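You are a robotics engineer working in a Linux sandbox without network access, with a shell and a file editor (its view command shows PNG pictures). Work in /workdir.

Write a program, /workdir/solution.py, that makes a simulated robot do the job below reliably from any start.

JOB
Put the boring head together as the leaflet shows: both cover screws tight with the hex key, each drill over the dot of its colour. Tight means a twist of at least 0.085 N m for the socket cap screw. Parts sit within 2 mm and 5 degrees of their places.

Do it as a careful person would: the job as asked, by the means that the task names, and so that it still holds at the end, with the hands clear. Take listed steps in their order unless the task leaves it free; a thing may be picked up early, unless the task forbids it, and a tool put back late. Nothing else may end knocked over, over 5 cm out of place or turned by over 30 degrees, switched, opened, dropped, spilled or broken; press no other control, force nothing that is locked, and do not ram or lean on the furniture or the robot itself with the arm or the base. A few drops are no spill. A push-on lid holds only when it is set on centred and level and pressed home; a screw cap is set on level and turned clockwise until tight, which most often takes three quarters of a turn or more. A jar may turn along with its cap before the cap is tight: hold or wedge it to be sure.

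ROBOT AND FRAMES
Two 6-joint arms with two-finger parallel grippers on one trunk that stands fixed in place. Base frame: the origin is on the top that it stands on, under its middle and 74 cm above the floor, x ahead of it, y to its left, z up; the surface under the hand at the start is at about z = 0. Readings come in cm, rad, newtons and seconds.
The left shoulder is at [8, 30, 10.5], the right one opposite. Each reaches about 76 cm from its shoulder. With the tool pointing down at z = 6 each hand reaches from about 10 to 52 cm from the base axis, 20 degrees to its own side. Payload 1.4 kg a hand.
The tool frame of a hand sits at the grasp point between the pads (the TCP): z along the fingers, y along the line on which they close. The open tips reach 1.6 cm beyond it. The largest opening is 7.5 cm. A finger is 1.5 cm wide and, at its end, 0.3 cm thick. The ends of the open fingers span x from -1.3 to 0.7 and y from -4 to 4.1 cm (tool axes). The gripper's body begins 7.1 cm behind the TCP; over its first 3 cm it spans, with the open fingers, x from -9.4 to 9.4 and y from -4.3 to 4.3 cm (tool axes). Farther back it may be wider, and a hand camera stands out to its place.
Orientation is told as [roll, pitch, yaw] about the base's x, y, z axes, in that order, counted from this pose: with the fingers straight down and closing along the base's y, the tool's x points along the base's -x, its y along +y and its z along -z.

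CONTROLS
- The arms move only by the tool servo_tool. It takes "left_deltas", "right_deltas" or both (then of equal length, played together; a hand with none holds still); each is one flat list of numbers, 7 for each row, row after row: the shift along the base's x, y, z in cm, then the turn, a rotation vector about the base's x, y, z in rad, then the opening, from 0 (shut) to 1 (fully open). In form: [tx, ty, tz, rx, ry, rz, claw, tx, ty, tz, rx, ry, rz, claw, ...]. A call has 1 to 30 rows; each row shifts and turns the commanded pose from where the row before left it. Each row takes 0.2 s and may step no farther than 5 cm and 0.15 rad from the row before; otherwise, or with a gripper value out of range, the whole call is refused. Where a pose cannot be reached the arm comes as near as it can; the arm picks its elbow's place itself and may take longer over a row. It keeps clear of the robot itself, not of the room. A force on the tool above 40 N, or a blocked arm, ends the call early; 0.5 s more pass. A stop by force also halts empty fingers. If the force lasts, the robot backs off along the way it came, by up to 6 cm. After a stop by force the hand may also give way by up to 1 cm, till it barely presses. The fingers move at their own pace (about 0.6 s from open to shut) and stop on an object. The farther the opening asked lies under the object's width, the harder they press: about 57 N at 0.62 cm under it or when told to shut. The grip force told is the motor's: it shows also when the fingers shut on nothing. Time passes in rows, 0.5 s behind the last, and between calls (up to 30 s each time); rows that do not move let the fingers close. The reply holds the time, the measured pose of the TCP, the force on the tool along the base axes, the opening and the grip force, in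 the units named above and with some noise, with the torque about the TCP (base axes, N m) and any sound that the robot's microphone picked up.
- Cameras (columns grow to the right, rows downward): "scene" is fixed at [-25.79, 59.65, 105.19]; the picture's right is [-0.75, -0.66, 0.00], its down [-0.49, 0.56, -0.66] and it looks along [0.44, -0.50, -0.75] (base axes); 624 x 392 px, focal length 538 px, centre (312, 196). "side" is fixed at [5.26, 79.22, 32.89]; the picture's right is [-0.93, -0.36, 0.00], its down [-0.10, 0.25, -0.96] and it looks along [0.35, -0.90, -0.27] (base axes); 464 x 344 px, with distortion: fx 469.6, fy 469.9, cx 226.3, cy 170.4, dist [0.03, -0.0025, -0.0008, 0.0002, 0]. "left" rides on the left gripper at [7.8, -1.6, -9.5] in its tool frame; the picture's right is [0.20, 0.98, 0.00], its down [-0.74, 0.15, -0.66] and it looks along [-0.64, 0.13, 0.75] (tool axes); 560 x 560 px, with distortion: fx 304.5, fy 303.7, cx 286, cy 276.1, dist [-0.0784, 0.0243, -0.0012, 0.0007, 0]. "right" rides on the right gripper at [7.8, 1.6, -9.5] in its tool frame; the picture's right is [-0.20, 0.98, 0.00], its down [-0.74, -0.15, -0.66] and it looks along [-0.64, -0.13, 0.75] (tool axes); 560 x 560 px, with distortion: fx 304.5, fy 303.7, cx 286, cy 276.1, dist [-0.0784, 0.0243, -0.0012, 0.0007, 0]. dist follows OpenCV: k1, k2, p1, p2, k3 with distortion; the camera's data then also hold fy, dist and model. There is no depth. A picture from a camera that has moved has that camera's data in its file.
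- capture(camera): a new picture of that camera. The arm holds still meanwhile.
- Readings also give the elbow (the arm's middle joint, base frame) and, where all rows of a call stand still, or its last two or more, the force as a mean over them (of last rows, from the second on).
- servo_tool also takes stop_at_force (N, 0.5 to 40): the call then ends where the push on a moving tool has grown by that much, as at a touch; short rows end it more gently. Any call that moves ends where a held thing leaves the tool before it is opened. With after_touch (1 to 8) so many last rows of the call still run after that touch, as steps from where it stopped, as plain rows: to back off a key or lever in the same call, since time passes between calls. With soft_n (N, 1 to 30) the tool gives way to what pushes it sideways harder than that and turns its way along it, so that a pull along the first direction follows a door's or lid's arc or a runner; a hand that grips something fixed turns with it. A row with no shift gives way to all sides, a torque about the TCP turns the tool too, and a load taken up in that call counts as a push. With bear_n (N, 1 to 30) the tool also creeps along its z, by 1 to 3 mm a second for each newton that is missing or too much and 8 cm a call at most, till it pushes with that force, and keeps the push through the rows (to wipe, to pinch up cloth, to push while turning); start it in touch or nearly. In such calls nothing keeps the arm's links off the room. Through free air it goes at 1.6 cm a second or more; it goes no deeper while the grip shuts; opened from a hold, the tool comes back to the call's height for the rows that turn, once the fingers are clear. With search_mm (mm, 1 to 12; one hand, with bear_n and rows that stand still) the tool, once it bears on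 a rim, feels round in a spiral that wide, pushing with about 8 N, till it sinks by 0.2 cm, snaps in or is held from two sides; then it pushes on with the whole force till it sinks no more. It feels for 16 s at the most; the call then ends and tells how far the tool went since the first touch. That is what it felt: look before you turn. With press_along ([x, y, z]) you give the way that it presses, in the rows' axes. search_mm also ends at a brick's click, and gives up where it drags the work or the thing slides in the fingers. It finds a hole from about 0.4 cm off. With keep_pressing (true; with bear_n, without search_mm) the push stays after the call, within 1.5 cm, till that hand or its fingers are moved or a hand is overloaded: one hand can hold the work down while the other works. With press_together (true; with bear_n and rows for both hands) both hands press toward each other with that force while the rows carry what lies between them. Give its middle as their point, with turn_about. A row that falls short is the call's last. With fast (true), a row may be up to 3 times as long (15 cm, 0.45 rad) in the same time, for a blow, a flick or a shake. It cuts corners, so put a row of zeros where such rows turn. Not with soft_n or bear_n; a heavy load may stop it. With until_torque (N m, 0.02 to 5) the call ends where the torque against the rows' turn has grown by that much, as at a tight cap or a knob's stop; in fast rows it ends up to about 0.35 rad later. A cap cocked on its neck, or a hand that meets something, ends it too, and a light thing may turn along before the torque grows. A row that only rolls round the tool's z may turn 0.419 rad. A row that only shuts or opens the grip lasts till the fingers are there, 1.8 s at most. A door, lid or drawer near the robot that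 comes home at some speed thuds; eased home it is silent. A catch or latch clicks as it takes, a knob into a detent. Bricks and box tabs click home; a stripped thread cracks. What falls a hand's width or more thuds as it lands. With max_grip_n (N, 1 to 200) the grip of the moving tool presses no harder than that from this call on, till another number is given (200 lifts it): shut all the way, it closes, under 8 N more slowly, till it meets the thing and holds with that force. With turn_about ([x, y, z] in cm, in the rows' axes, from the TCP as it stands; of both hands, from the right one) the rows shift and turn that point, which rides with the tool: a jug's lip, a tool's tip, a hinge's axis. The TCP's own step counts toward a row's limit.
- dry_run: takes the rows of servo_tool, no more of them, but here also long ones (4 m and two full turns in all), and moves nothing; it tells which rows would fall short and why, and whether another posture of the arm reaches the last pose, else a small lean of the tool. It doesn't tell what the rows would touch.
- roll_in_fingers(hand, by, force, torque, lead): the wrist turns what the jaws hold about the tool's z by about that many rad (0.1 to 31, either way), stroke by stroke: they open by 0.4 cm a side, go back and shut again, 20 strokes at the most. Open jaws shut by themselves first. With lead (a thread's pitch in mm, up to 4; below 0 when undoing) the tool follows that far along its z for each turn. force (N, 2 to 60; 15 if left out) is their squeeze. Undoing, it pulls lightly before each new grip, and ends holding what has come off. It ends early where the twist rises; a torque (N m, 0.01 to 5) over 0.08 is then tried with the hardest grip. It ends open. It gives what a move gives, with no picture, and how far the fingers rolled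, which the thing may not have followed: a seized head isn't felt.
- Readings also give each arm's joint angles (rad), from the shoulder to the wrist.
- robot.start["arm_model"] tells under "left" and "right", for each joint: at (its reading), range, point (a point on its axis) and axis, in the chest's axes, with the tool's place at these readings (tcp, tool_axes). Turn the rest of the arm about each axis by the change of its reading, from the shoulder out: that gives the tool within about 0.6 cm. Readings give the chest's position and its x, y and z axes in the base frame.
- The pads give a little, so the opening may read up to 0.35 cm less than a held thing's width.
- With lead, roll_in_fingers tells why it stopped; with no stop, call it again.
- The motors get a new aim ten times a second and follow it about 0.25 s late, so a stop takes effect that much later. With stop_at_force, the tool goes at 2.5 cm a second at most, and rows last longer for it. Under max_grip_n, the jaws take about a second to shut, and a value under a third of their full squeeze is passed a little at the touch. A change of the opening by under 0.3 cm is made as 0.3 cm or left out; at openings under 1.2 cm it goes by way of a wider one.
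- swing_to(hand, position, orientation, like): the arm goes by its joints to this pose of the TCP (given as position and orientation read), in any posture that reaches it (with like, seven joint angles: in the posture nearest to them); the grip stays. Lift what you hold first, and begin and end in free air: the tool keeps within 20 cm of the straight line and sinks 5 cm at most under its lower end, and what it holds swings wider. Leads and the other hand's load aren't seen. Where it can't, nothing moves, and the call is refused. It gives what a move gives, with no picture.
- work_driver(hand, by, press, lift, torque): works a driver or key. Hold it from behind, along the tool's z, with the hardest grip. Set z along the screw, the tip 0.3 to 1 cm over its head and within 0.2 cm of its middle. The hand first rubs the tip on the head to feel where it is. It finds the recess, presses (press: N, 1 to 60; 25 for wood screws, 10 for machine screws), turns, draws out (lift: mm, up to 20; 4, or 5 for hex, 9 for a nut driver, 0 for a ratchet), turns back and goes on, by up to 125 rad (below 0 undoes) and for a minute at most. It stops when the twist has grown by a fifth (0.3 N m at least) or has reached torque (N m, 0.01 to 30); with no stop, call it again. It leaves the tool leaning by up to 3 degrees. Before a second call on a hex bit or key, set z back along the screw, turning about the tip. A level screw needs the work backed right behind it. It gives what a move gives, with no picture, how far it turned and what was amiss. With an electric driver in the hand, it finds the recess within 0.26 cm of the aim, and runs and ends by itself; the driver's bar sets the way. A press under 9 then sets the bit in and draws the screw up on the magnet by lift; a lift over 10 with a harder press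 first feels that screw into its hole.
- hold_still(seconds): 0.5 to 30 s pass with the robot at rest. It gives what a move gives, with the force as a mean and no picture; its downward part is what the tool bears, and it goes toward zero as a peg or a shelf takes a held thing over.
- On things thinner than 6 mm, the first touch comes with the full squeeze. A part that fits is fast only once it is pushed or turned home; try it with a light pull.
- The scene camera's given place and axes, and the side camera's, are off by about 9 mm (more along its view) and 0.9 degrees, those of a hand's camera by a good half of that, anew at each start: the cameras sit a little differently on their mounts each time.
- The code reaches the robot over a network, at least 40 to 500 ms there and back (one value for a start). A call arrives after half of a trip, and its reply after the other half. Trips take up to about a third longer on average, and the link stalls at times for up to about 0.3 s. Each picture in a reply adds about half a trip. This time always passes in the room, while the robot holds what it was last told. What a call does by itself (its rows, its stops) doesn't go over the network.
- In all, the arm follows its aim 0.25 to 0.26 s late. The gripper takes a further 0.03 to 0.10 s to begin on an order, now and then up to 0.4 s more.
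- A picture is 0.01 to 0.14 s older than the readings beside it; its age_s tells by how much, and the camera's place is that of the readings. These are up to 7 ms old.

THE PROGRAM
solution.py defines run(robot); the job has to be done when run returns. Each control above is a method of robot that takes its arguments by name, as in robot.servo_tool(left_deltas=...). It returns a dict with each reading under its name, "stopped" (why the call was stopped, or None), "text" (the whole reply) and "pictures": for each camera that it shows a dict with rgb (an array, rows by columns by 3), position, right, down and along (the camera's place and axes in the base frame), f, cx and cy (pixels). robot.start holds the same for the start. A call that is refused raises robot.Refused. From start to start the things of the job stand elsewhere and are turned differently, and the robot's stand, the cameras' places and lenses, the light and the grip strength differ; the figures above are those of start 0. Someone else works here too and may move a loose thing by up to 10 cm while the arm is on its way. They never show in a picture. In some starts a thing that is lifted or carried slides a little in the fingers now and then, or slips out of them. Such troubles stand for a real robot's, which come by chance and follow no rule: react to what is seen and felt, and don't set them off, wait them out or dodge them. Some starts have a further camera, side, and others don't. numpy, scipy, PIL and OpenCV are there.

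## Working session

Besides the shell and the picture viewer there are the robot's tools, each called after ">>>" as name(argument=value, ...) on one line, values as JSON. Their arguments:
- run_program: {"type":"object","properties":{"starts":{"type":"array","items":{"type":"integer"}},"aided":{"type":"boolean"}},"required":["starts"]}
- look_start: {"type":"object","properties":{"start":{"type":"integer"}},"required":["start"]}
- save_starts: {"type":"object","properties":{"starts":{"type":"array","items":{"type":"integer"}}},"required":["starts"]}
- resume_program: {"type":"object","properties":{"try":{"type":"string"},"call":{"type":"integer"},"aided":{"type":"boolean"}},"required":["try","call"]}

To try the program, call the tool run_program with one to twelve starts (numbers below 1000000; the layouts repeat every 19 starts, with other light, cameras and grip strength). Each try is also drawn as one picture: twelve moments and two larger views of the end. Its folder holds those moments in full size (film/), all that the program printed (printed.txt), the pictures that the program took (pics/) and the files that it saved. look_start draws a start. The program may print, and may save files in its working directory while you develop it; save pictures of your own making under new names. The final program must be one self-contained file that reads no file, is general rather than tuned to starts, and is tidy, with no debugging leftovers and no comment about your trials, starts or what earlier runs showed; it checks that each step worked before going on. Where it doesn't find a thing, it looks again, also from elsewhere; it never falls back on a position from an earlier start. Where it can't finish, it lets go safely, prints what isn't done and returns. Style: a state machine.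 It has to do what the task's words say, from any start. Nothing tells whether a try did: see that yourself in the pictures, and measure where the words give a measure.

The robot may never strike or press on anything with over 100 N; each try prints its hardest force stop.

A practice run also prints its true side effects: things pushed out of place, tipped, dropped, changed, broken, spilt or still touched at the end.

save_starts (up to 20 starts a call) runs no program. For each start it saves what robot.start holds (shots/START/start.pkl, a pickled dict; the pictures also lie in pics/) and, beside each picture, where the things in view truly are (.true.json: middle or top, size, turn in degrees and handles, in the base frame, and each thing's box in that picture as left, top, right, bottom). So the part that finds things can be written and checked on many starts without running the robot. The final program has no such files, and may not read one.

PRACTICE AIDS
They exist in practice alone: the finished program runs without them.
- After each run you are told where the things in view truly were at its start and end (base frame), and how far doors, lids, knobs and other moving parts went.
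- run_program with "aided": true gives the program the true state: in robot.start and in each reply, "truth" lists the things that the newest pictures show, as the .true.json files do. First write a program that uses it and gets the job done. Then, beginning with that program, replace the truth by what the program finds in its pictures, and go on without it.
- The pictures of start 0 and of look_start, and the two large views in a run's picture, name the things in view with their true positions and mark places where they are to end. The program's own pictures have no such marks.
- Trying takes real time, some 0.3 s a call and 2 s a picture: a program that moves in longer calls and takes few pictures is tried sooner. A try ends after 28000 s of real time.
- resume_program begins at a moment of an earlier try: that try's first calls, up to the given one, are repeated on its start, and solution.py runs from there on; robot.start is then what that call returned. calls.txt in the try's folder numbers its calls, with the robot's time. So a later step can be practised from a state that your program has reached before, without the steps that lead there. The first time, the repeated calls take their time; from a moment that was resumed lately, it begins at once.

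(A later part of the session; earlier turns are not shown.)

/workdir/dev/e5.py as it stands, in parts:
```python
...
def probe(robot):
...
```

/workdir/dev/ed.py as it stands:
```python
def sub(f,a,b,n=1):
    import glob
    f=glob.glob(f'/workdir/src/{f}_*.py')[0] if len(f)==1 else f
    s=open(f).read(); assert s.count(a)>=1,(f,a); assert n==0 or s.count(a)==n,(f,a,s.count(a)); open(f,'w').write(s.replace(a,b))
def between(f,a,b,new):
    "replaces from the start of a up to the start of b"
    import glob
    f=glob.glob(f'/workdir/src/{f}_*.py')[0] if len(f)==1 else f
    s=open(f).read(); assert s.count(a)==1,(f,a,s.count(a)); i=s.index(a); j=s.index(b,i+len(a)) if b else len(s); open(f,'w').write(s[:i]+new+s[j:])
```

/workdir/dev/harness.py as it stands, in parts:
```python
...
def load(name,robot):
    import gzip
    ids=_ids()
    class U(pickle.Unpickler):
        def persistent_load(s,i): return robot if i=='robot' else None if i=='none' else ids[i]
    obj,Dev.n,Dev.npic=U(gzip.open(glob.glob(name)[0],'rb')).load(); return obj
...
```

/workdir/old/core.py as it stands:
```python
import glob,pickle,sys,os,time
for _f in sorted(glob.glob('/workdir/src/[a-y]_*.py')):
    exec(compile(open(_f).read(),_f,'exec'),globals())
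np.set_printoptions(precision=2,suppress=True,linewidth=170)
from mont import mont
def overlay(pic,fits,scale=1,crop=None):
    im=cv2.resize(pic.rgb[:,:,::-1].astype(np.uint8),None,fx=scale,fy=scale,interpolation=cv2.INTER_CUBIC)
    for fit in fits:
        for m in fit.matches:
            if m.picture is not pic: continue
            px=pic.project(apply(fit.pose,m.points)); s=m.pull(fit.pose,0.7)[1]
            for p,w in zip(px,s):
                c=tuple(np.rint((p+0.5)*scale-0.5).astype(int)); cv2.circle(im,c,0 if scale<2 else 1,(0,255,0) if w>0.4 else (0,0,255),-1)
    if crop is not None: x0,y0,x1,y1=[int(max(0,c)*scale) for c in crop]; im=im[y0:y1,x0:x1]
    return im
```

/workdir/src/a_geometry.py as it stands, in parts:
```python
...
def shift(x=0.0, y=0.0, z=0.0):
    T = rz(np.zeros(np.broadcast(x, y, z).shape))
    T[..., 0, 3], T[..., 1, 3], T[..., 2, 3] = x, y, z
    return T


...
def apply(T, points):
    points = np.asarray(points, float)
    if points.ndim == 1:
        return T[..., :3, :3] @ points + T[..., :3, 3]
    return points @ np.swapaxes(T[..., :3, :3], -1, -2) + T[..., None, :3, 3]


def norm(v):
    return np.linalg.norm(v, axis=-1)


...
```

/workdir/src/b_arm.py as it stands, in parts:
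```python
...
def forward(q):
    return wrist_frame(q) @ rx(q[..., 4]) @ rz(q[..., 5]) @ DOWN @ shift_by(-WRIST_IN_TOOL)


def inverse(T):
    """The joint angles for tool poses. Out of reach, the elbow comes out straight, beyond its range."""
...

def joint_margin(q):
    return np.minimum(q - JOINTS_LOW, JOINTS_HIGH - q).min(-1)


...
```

```bash
cd /workdir/dev; cat > /tmp/a.py <<'E'
from e4 import *
for s in (3,5,7,9,16):
  f=glob.glob(f'/workdir/shots/{s}/pics/*.true.json')
  for g in f[:1]:
    for t in json.load(open(g))['things'] if (json:=__import__('json')) else 0:
        if 'screw' in t['name'] and t['tilt']<10: print(s,t['centre'],t['foot_top_z'])
E
PYTHONPATH=$PYTHONPATH:. python /tmp/a.py 2>&1 | head; python - <<'E'
from ed import *
sub('b','''def joint_margin(q):
    return np.minimum(q - JOINTS_LOW, JOINTS_HIGH - q).min(-1)
''','''def body_gap(q):
    """How far the gripper and its camera stay from where the arm would stop to spare its own foot and upper arm."""
    points = apply(rz(-q[..., 0]) @ forward(q), [(-2.8, 0, -4.6), (7.9, 0, -11.5)])
    to_foot = norm(points - points[..., 2:].clip(-10.5, -4.6) * UP) - (14.0, 7.6)
    points = apply(ry(-q[..., 1]) @ shift(-SHOULDER_OFFSET), np.zeros(3))[..., None, :] + points @ ry(q[..., 1])[..., :3, :3]
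    to_arm = norm(points - points[..., 2:].clip(-2.4, UPPER_ARM) * UP) - (9.6, 6.7)
    return np.minimum(to_foot, to_arm).min(-1)


def joint_margin(q):
    """About how far, in rad, the arm is from the end of its reach."""
    return np.minimum(np.minimum(q - JOINTS_LOW, JOINTS_HIGH - q).min(-1), 0.03 + body_gap(q) / 20)
''')
sub('b','''    points = apply(rz(-q[..., 0]) @ forward(q), [(-2.8, 0, -4.6), (7.9, 0, -11.5)])
    to_foot = norm(points - points[..., 2:].clip(-10.5, -4.6) * UP) - (14.0, 7.6)
    points = apply(ry(-q[..., 1]) @ shift(-SHOULDER_OFFSET), np.zeros(3))[..., None, :] + points @ ry(q[..., 1])[..., :3, :3]
''','''    points = apply(forward(q), [(-2.8, 0, -4.6), (7.9, 0, -11.5)])
    to_foot = norm(points - points[..., 2:].clip(-10.5, -4.6) * UP) - (14.0, 7.6)
    points = apply(ry(-q[..., 1]) @ shift(-SHOULDER_OFFSET) @ rz(-q[..., 0]), points)
''')
E
cat > /tmp/a.py <<'E'
from harness import *
mount,out=pickle.load(open('/workdir/runs/031_start0/probe.pkl','rb'))
out=[o for o in out if ('would meet' in o[3] or 'every row' in o[3]) and 'another posture' not in o[3]]
bad=np.array(['would meet' in o[3] for o in out]); q=np.array([o[1] for o in out]); g=body_gap(q)
for lo in (-9,-1,-.5,0,.5,1,1.5,2,3): print(lo,(bad&(g>lo)).sum(),(~bad&(g>lo)).sum())
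near=pickle.load(open('/tmp/near.pkl','rb'))
g=np.array([body_gap(inverse(inv(SHOULDERS[h])@T)) for h,T,*_ in near]); m=np.array([n[2] for n in near]); print(g[m]); print(np.sort(g[~m])[:60:3]); print({n[4] for n,x in zip(near,g) if x<0})
print(body_gap(PARKED['left']))
E
PYTHONPATH=$PYTHONPATH:. python /tmp/a.py
```

```text
-9 131 514
-1 67 507
-0.5 47 496
0 31 477
0.5 20 442
1 11 399
1.5 8 358
2 2 324
3 1 252
[-1.53 -1.54 -1.55 -1.56 -1.57 -1.57 -1.57 -1.67 -1.67 -1.68 -1.68 -1.68 -1.68]
[-1.68 -1.52 -1.5   0.13  0.39  1.34  1.52  1.68  1.86  2.05  2.45  2.88  3.14  3.17  3.26  3.3   3.46  3.51  3.6   3.75]
{'030_start51'}
10.301828573738788
```

```bash
cd /workdir; ls; wc -l src/*.py dev/*.py; cat src/a_geometry.py
```

```text
dev
old
pics
runs
shots
solution.py
src
start0
v
   117 src/a_geometry.py
   133 src/b_arm.py
   366 src/c_vision.py
   324 src/d_things.py
   138 src/e_hand.py
   204 src/f_planning.py
   438 src/g_bench.py
   203 src/h_carrying.py
   143 src/i_key.py
   310 src/j_job.py
    39 dev/ba0.py
    24 dev/calib0.py
    20 dev/col.py
    23 dev/core.py
     9 dev/crop.py
    76 dev/dims.py
    36 dev/dims2.py
    27 dev/dims3.py
    11 dev/dims4.py
    51 dev/dims5.py
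    18 dev/e1.py
    40 dev/e2.py
    31 dev/e3.py
    85 dev/e4.py
    19 dev/e5.py
     9 dev/ed.py
     8 dev/fake.py
    42 dev/fing.py
    15 dev/fr.py
    33 dev/grip0.py
   112 dev/harness.py
    21 dev/hs.py
     9 dev/ins.py
    10 dev/k.py
    78 dev/kin.py
    15 dev/leaf.py
    10 dev/lg.py
    10 dev/mont.py
     7 dev/ov.py
    50 dev/plan0.py
    11 dev/rep.py
     5 dev/show.py
    10 dev/stats.py
    34 dev/stock.py
    18 dev/strip.py
    19 dev/t1.py
     9 dev/t2.py
    13 dev/t3.py
    17 dev/t4.py
    16 dev/t5.py
     9 dev/tr.py
    35 dev/trials.py
    23 dev/walk.py
  3533 total
import math
from dataclasses import dataclass, replace
from enum import Enum, auto
from functools import cache, cached_property
from typing import Callable

import cv2
import numpy as np
from scipy.spatial import ConvexHull
from scipy.spatial.transform import Rotation

# ---------------------------------------------------------------------------
# Poses: 4 x 4 matrices or stacks of them, in cm and rad
# ---------------------------------------------------------------------------

UP = np.array([0.0, 0.0, 1.0])


def about(axis, a):
    a = np.asarray(a, float)
    i, j = (axis + 1) % 3, (axis + 2) % 3
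    T = np.zeros(a.shape + (4, 4))
    T[..., axis, axis] = T[..., 3, 3] = 1
    T[..., i, i] = T[..., j, j] = np.cos(a)
    T[..., j, i], T[..., i, j] = np.sin(a), -np.sin(a)
    return T


def rx(a):
    return about(0, a)


def ry(a):
    return about(1, a)


def rz(a):
    return about(2, a)


def shift(x=0.0, y=0.0, z=0.0):
    T = rz(np.zeros(np.broadcast(x, y, z).shape))
    T[..., 0, 3], T[..., 1, 3], T[..., 2, 3] = x, y, z
    return T


def shift_by(vector):
    return shift(*np.moveaxis(np.asarray(vector, float), -1, 0))


def turn_by(vector):
    vector = np.array(vector, float)
    T = rz(np.zeros(vector.shape[:-1]))
    T[..., :3, :3] = Rotation.from_rotvec(vector.reshape(-1, 3)).as_matrix().reshape(vector.shape + (3,))
    return T


def rotvec(T):
    return Rotation.from_matrix(T[..., :3, :3].reshape(-1, 3, 3)).as_rotvec().reshape(T.shape[:-2] + (3,))


def inv(T):
    return np.linalg.inv(T)


def apply(T, points):
    points = np.asarray(points, float)
    if points.ndim == 1:
        return T[..., :3, :3] @ points + T[..., :3, 3]
    return points @ np.swapaxes(T[..., :3, :3], -1, -2) + T[..., None, :3, 3]


def norm(v):
    return np.linalg.norm(v, axis=-1)


def unit(v):
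    return v / (norm(v)[..., None] + 1e-12)


def angle(a, b):
    return np.arccos(np.clip((unit(a) * unit(b)).sum(-1), -1, 1))


def tilt_of(T):
    return float(angle(T[:3, 2], UP))


def heading_of(T):
    """The direction toward which the z axis of a pose is tilted."""
    return math.atan2(T[1, 2], T[0, 2])


def yaw_of(T):
    return math.atan2(T[1, 0], T[0, 0])


def turn_onto(a, b):
    """The smallest rotation that takes the direction a to the direction b."""
    return turn_by(unit(np.cross(a, b)) * angle(a, b))


def twisted(T, twist, pivot):
    """T shifted by twist[:3] and turned by twist[3:] about the point pivot."""
    return shift_by(pivot + twist[..., :3]) @ turn_by(twist[..., 3:]) @ shift_by(-pivot) @ T


def difference(A, B):
    """The twist about the origin of the pose B that takes it to the pose A."""
    return np.concatenate([A[..., :3, 3] - B[..., :3, 3], rotvec(A @ inv(B))], -1)


def spreads(shifts, turns, frame=np.eye(4)):
    """Twists along and about the axes of a frame, as columns, each one standard deviation long."""
    return np.kron(np.eye(2), frame[:3, :3]) * np.r_[np.broadcast_to(shifts, 3), np.broadcast_to(turns, 3)]
```

```bash
cd /workdir; cat src/d_things.py
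```

```text
# ---------------------------------------------------------------------------
# The kit, in its own frame: the origin is on the table under the middle of the housing as it is laid out
# ---------------------------------------------------------------------------

MAT_X, MAT_Y, MAT_TOP = (-15.97, 15.89), (-41.4, 38.44), 0.9
POCKET_FLOOR, BODY_TOP, COVER_THICKNESS = 3.14, 4.1, 0.8
BUSHINGS = [8.0 - 3.2 * k for k in range(6)]
SCREW_HOLES = [11.2, -11.2]
PIN_HOLE = -14.4
DOTS = np.array([(-2.9, y, 2.8) for y in BUSHINGS])
SPINDLE_RACK = [(x, y) for x in (-4.6, 2.0) for y in (18.6, 24.8, 31.0)]
DRILL_RACK = [(x, y) for x in (-3.0, 2.0) for y in (-23.0, -27.4, -31.8)]
SCREW_BLOCK = [(-10.0, 1.0), (-10.0, 5.5)]
PIN_BLOCK, KEY_BLOCK = (-10.0, -6.5), (10.5, -27.0)
COVER_STRIPS = shift(10.8, 0.0, 1.8)


def board_shape():
    """The table with the mat, and the racks and blocks that are fixed on it."""
    def block(at, half_x, half_y, top):
        return box((at[0] - half_x, at[0] + half_x), (at[1] - half_y, at[1] + half_y), (MAT_TOP, top), WOOD)

    solids = [
        box((-50, 40), (-70, 70), (-4, 0), WOOD),
        box(MAT_X, MAT_Y, (0, MAT_TOP), WOOD), box(MAT_X, MAT_Y, (MAT_TOP, MAT_TOP + 0.02), MAT),
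        block((-1.3, 24.8), 5.1, 8.0, 2.1), block((-0.5, -27.4), 3.8, 5.7, 2.5), block(KEY_BLOCK, 1.6, 1.6, 3.9),
        block(PIN_BLOCK, 1.3, 1.3, 2.3), block((-10.0, 3.25), 1.3, 3.55, 2.1), disc(0.45, (*PIN_BLOCK, 2.3), HOLE),
        block((10.77, 6.4), 3.16, 0.39, 1.78), block((10.77, -6.4), 3.16, 0.39, 1.78)]
    solids += [disc(0.53, (*at, 2.1), HOLE) for at in SPINDLE_RACK] + [disc(0.33, (*at, 2.1), HOLE) for at in SCREW_BLOCK]
    return Shape(solids)


def housing_shape():
    solids = [
        box((-3.76, 3.76), (-16.17, 13.13), (MAT_TOP, 1.4), GREEN), box((-1.58, 1.58), (-15.78, -12.6), (1.4, BODY_TOP), GREEN),
        box((-2.9, 2.9), (-12.6, 12.6), (1.4, POCKET_FLOOR), STEEL), box((-2.902, -2.9), (-10.03, 10.03), (1.87, 3.73), WHITE),
        disc(0.41, (0, PIN_HOLE, BODY_TOP), HOLE)]
    for side in (-1, 1):
        solids += [box(sorted((1.9 * side, 2.9 * side)), (-12.6, 12.6), (POCKET_FLOOR, BODY_TOP), STEEL),
                   box((-1.9, 1.9), sorted((9.9 * side, 12.6 * side)), (POCKET_FLOOR, BODY_TOP), STEEL)]
    for y, dot in zip(BUSHINGS, DOTS):
        solids += [disc(0.75, (0, y, POCKET_FLOOR), BRASS), disc(0.48, (0, y, POCKET_FLOOR), HOLE, layer=2),
                   disc(0.69, dot, DOT, ry(math.pi / 2), layer=2)]
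    return Shape(solids + [disc(0.29, (0, y, BODY_TOP), HOLE) for y in SCREW_HOLES])


def kit_shape(housing_pose):
    return Shape(BOARD.solids + HOUSING.placed(housing_pose))


BOARD, HOUSING = board_shape(), housing_shape()
LEAFLET = Shape([box((0, 0.4), (-24, 22), (0, 34), UNKNOWN)]).placed(shift(17.6) @ ry(0.45))
ROBOT_FEET = (Shape([rod(5.5, 0, 70, FINGER)]).solids
              + [solid for y in (-30, 30) for solid in Shape([rod(5.0, 0, 14, FINGER), box((-4, 4), (-10.5, 10.5), (0, 0.6), FINGER)]).placed(shift(6, y))])


LEANS = np.radians(np.arange(-105, 106, 7.5))


@dataclass(eq=False)
class Grip:
    """A way to take a part between the fingers."""
    height: float       # where along its axis they take it
    width: float        # its width there
    pads: tuple         # the points between the fingers, as x and z of the tool, that may meet this place
    turns: tuple = (np.eye(4),)     # how the part may be turned, with the fingers closing along y
    leans: tuple = tuple(LEANS)     # how the tool may lean about that line
    spare: float = 1.2  # how much wider than the part the fingers open
    cost: float = 0.0

    @property
    def holds(self):
        """The poses that the part may have in the tool frame."""
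        return np.array([shift(x, 0, z) @ DOWN @ ry(lean) @ turn @ shift(z=-self.height)
                         for lean in self.leans for x, z in self.pads for turn in self.turns])

    @property
    def opening(self):
        return min(self.width + self.spare, FULL_OPENING)


@dataclass(eq=False)
class Place:
    """A pose for a part, and how deep it then sits in a hole. A place in the housing counts from that."""
    offset: np.ndarray
    depth: float = 0.0
    housing: "Housing" = None

    @property
    def pose(self):
        return self.housing.pose @ self.offset if self.housing else self.offset

    def moved_to(self, pose):
        return replace(self, offset=self.offset @ inv(self.pose) @ pose)


@dataclass(eq=False)
class Kind:
    """A kind of part. Its frame has the origin at the middle of its foot and z up its axis, as it stands in its place."""
    name: str
    count: int
    shape: Shape
    colour: int         # the material by which it is spotted
    seats: list         # where it belongs in the housing
    sockets: list       # where the racks hold it
    tilts: tuple        # the tilts of its axis at which it can rest on a flat top, the likeliest first
    stopover_tilts: tuple
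    grips: list
    lift: float = 3.6   # how far straight up from a place the hand begins and ends
    is_round: bool = True

    def __post_init__(self):
        """Where there is little room, each grip can also be taken with the fingers barely open."""
        self.grips += [replace(grip, spare=0.5, cost=grip.cost + 2.5) for grip in self.grips]

    @cached_property
    def length(self):
        return float(self.shape.outline[:, 2].max())

    @property
    def middle(self):
        return UP * self.length / 2

    @cached_property
    def mark(self):
        """The middle of what shows its colour."""
        return self.shape.frames[self.shape.materials[:-1] == self.colour, :3, 3].mean(0)

    def resting(self, tilt, heading, place):
        """Its pose at rest on a top, with its middle over a place."""
        T = rz(heading) @ ry(tilt)
        middle = apply(T, self.middle)
        return shift(place[0] - middle[0], place[1] - middle[1], place[2] - apply(T, self.shape.outline)[:, 2].min()) @ T

    def spins(self, T):
        """The pose T in each of the spins about its axis in which it looks the same and may be held."""
        if not self.is_round:
            return T @ rz(np.array([0, math.pi]))
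        tilt = tilt_of(T)
        level = shift_by(T[:3, 3]) @ rz(heading_of(T)) @ ry(tilt)
        return level @ rz(np.arange(0, 2 * math.pi, math.pi / 12 if math.sin(tilt) < 0.3 else math.pi))

    def aligned(self, T, like):
        """The pose T, spun about its axis to come as near to the pose like as it can while it looks the same."""
        if self.is_round:
            return shift_by(T[:3, 3]) @ turn_onto(like[:3, 2], T[:3, 2]) @ shift_by(-like[:3, 3]) @ like
        return T if T[:3, 1] @ like[:3, 1] > 0 else T @ rz(math.pi)


def holes(spots, floor, top):
    return [Place(shift(*spot, floor), top - floor) for spot in spots]


def by_its_ends(length):
    """The grip for a part that lies along a wall."""
    turns = [rz(a) @ ry(math.pi / 2) for a in (math.pi / 2, -math.pi / 2)]
    return Grip(length / 2, length, ((0, 1.2), (0, 1.42)), turns, LEANS[8:21], spare=0.9, cost=3.0)


def drill_kind(name, colour):
    shape = Shape([rod(0.49, 0, 2.55, STEEL), rod(0.34, 2.55, 5.25, colour), rod(0.39, 5.25, 5.45, STEEL), rod(0.08, 5.45, 5.7, STEEL)])
    return Kind(name, 3, shape, colour, DRILL_SEATS, holes(DRILL_RACK, 1.2, 2.5), tilts=(0, 1.6), stopover_tilts=(0, 1.6),
                grips=[Grip(4.4, 0.8, ((0, 0.3), (0, 1.15))), Grip(1.8, 0.98, ((0, 1.15),), cost=3.0), by_its_ends(5.7)])


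DRILL_SEATS = holes([(0, y) for y in BUSHINGS], 5.3, 7.3)
TIGHT_SCREW_FOOT = 3.5
CROSSWISE = (rz(math.pi / 2),)
SCREW_PADS = ((0, 1.25), (0.3, 1.35), (-0.3, 1.35))
# Held by its handle, the key has its axis through the wrist's centre, so that the arm stays put while it turns the key.
HANDLE_GRIP = Grip(8.2, 1.35, ((-1.5, -2.5),), CROSSWISE, (0.2,), spare=2.0)

SHUT = Grip(0.0, 0.0, (), spare=0.0)

SPINDLE = Kind(
    "spindle", 6, Shape([rod(0.49, 0, 1.08, STEEL), rod(1.66, 1.08, 1.84, BRASS), rod(0.79, 1.84, 5.17, STEEL), disc(0.49, (0, 0, 5.17), HOLE)]),
    BRASS, holes([(0, y) for y in BUSHINGS[::-1]], 2.08, POCKET_FLOOR), holes(SPINDLE_RACK, 1.1, 2.1),
    tilts=(0, 0.78, 1.78), stopover_tilts=(0, 0.78, 1.78),
    grips=[Grip(3.9, 1.57, ((0, 0.3), (0, 0.9))), Grip(1.46, 3.3, ((0, 1.1),), cost=3.0), by_its_ends(5.17)])
COVER = Kind(
    "cover", 1, Shape([box((-2.72, 2.72), (-12.5, 12.5), (0, COVER_THICKNESS), STEEL)]
                      + [disc(0.81, (0, y, COVER_THICKNESS), HOLE) for y in BUSHINGS] + [disc(0.3, (0, y, COVER_THICKNESS), HOLE) for y in SCREW_HOLES]),
    STEEL, [Place(shift(z=BODY_TOP), 3.15)], [Place(COVER_STRIPS)],
    tilts=(0,), stopover_tilts=(), grips=[Grip(0.45, 5.44, ((0, 1.25), (0.3, 1.25)), CROSSWISE, spare=2.0)], lift=4.0, is_round=False)
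SCREW = Kind(
    "screw", 2, Shape([rod(0.275, 0.04, 1.4, BLACK), rod(0.47, 1.4, 1.97, BLACK)]),
    BLACK, holes([(0, y) for y in SCREW_HOLES[::-1]], 4.0, BODY_TOP + COVER_THICKNESS), holes(SCREW_BLOCK, 0.9, 2.1),
    tilts=(1.4, 0.7, math.pi), stopover_tilts=(1.4,),
    grips=[Grip(1.7, 1.0, SCREW_PADS), Grip(0.65, 0.55, ((0, 1.3), (0, 1.42)), leans=LEANS[2::3], cost=3.0), by_its_ends(2.0)])
KEY = Kind(
    "key", 1, Shape([rod(0.28, 0, 7.4, STEEL)] + Shape(rounded_box((0.8, 3.6, 0.8), 0.3, YELLOW)).placed(shift(z=8.2))),
    YELLOW, [], holes([KEY_BLOCK], 1.1, 3.9) + holes(SCREW_BLOCK, 0.9, 2.1),
    tilts=(1.5,), stopover_tilts=(), grips=[HANDLE_GRIP, Grip(5.5, 0.55, ((0, 1.1),), cost=3.0)], lift=5.8, is_round=False)
RED_DRILL, BLACK_DRILL = drill_kind("red drill", RED), drill_kind("black drill", BLACK)
PIN = Kind(
    "index pin", 1, Shape([rod(0.375, 0, 1.83, BRASS), rod(0.68, 1.83, 3.45, BRASS), rod(0.22, 3.45, 4.9, BRASS)]),
    BRASS, holes([(0, PIN_HOLE)], 2.27, BODY_TOP), holes([PIN_BLOCK], 0.9, 2.3),
    tilts=(0, 1.42, 1.85), stopover_tilts=(0, 1.42),
    grips=[Grip(2.75, 1.36, ((0, 0.9), (0, 1.1))), Grip(4.3, 0.5, ((0, 1.1),), cost=2.0), by_its_ends(4.9)])
KINDS = (SPINDLE, COVER, SCREW, KEY, RED_DRILL, BLACK_DRILL, PIN)


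class Housing:
    """The body of the head. It stands loose on the mat, and its seats go with it when it slides."""

    def __init__(self):
        self.pose = np.eye(4)
        own = {seat: replace(seat, housing=self) for kind in KINDS for seat in kind.seats}
        self.seats = {kind: [own[seat] for seat in kind.seats] for kind in KINDS}

    @property
    def solids(self):
        return HOUSING.placed(self.pose)

    def slides(self, pivot):
        """The twists about a pivot by which a push may slide it, as columns."""
        return np.array([(0.3, 0, 0, 0, 0, 0), (0, 0.3, 0, 0, 0, 0), 0.02 * np.r_[np.cross(UP, pivot - self.pose[:3, 3]), UP]]).T


@dataclass(eq=False)
class Part:
    kind: Kind
    pose: np.ndarray
    seen_from: float = math.inf     # the distance from which its pose was measured
    seat: Place = None      # where it sits in the housing, once it does
    doubts: int = 0         # how many pictures in a row have not shown it there
    tight: bool = False

    @property
    def solids(self):
        return self.kind.shape.placed(self.pose)

    @property
    def middle(self):
        return apply(self.pose, self.kind.middle)

    def update(self, pose, seen_from, housing):
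        """Takes over a measured pose, and notes whether that is one of its seats."""
        self.pose, self.seen_from, self.doubts, self.seat = pose, seen_from, 0, None
        for seat in housing.seats[self.kind]:
            gaps = apply(pose, self.kind.shape.outline) - apply(self.kind.aligned(seat.pose, pose), self.kind.shape.outline)
            if seen_from < 30 and norm(gaps[:, :2]).mean() < 0.2 and -0.7 < gaps[:, 2].max() < 0.16:
                self.seat = seat


# ---------------------------------------------------------------------------
# The gripper, in the tool frame; a finger's y counts outward from its inner face
# ---------------------------------------------------------------------------

FULL_OPENING = 7.5
# Cross-sections of a finger from its tip to its root: z, x of its front and back edges, x of its ridge, and its thickness there.
FINGER_SECTIONS = ((1.6, 0.55, -0.48, 0.6, 0.26), (0.2, 0.7, -1.75, 0.6, 0.5), (-1.96, 0.95, -3.7, 0.6, 1.1),
                   (-3.6, 1.15, -6.0, 0.6, 1.85), (-5.3, 1.3, -10.5, 0.6, 3.0))
FINGER_OUTLINE = np.array([(-3.7, 0.13, -1.96), (-1.75, 0, 0.2), (-0.48, 0, 1.58), (0.53, 0.01, 1.6),
                           (0.61, 0.26, 1.6), (0.61, 0.75, -1.13), (0.61, 1.6, -3.18)])
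FINGER_OUTLINE_POINTS = (20, 20, 10, 4, 30, 30)
FINGER_CORNERS = np.array([[(front, 0, z), (ridge, thick, z), (back, 0.15 + thick * 0.25, z), (back, 0, z)]
                           for z, front, back, ridge, thick in FINGER_SECTIONS])
WRIST_BALLS = np.array([(3.5, 0, 0, 4.0), (7.0, 0, 0, 4.0), (0, 0, 7.4, 5.0), (0, 0, 0, 4.5)])


def both_fingers(points, width):
    points = points + (0, width / 2, 0)
    return np.array([points, points * (1, -1, 1)])


def finger_skin():
    """Points on a finger's surface, closer together toward its tip, each with the berth that it should be given."""
    rows = []
    for lower, upper, spacing in zip(FINGER_CORNERS, FINGER_CORNERS[1:], (0.45, 0.7, 1.0, 1.3)):
        for ring in np.linspace(lower, upper, math.ceil((lower[0, 2] - upper[0, 2]) / spacing), endpoint=False):
            for a, b in zip(ring, np.roll(ring, -1, 0)):
                rows.extend(np.linspace(a, b, math.ceil(norm(b - a) / spacing), endpoint=False))
    points = np.array(rows)
    return points, np.interp(-points[:, 2], (-1.6, 0, 5), (0, 0.08, 0.5))


FINGER_SKIN, FINGER_BERTH = finger_skin()


def gripper_balls(width, mount):
    """Balls, as rows of x, y, z and radius, that cover the fingers, the gripper's body and its camera."""
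    fingers = np.c_[both_fingers(FINGER_SKIN, width).reshape(-1, 3), np.tile(FINGER_BERTH, 2)]
    rail = [(x, y, -6.6, 1.7) for x in np.linspace(-10, 0.3, 6) for y in np.linspace(-1, 1, 6) * max(4.3, width / 2 + 2)]
    motor = [(-4.4, 0, z, 3.8) for z in (-10, -13)]
    camera = [(*point, 2.1) for point in np.linspace((0, 0, -9.5), mount[:3, 3] + (0.7, 0, -0.8), 5)]
    return np.vstack([fingers, rail, motor, camera])


def hide_behind_gripper(picture, width):
    """Shortens the sight of a picture, whose pose is in the tool frame, where the gripper is in the way."""
    rows, cols = picture.sight.shape
    rays = picture.rays(np.moveaxis(np.mgrid[0.5:rows:2, 0.5:cols:2][::-1], 0, -1)).astype(np.float32)
    sight = np.full(rays.shape[:2], FAR, np.float32)
    pieces = [both_fingers(FINGER_CORNERS[k:k + 2].reshape(-1, 3), width) for k in range(len(FINGER_CORNERS) - 1)]
    body = np.array([(x, y, z) for x in (-11, 1.4) for y in (-8, 8) for z in (-8, -5.0)])
    for corners in [finger for pair in pieces for finger in pair] + [body]:
        pixels = picture.project(corners) / 2
        (u0, v0), (u1, v1) = pixels.min(0).clip(0).astype(int), pixels.max(0).clip(0, FAR).astype(int) + 2
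        planes = ConvexHull(corners).equations
        toward = rays[v0:v1, u0:u1] @ planes[:, :3].T + 1e-9
        meets = -(planes[:, :3] @ picture.eye + planes[:, 3]) / toward
        enter, leave = np.where(toward < 0, meets, 0).max(-1), np.where(toward > 0, meets, FAR).min(-1)
        sight[v0:v1, u0:u1] = np.minimum(sight[v0:v1, u0:u1], np.where(enter < leave, enter, FAR))
    sight = cv2.resize(cv2.erode(sight, np.ones((3, 3))), (cols, rows), interpolation=cv2.INTER_NEAREST)
    picture.sight = np.minimum(picture.sight, sight)


class FingerOutline:
    """The edges of the two fingers that the hand's own camera sees against the background."""

    def __init__(self, width):
        steps = np.concatenate([k + (np.arange(n) + 0.5) / n for k, n in enumerate(FINGER_OUTLINE_POINTS)])
        k = steps.astype(int)
        tangents = FINGER_OUTLINE[k + 1] - FINGER_OUTLINE[k]
        self.points = both_fingers(FINGER_OUTLINE[k] + tangents * (steps - k)[:, None], width).reshape(-1, 3)
        self.tangents = np.vstack([tangents, tangents * (-1, 1, -1)])

    def visible_edges(self, picture, T, others):
        world = apply(T, self.points)
        along = picture.project(world + 0.01 * self.tangents @ T[:3, :3].T) - picture.project(world)
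        return self.points, unit(along) @ QUARTER_TURN, np.array([[BACKGROUND], [FINGER]]).repeat(len(world), 1)
```

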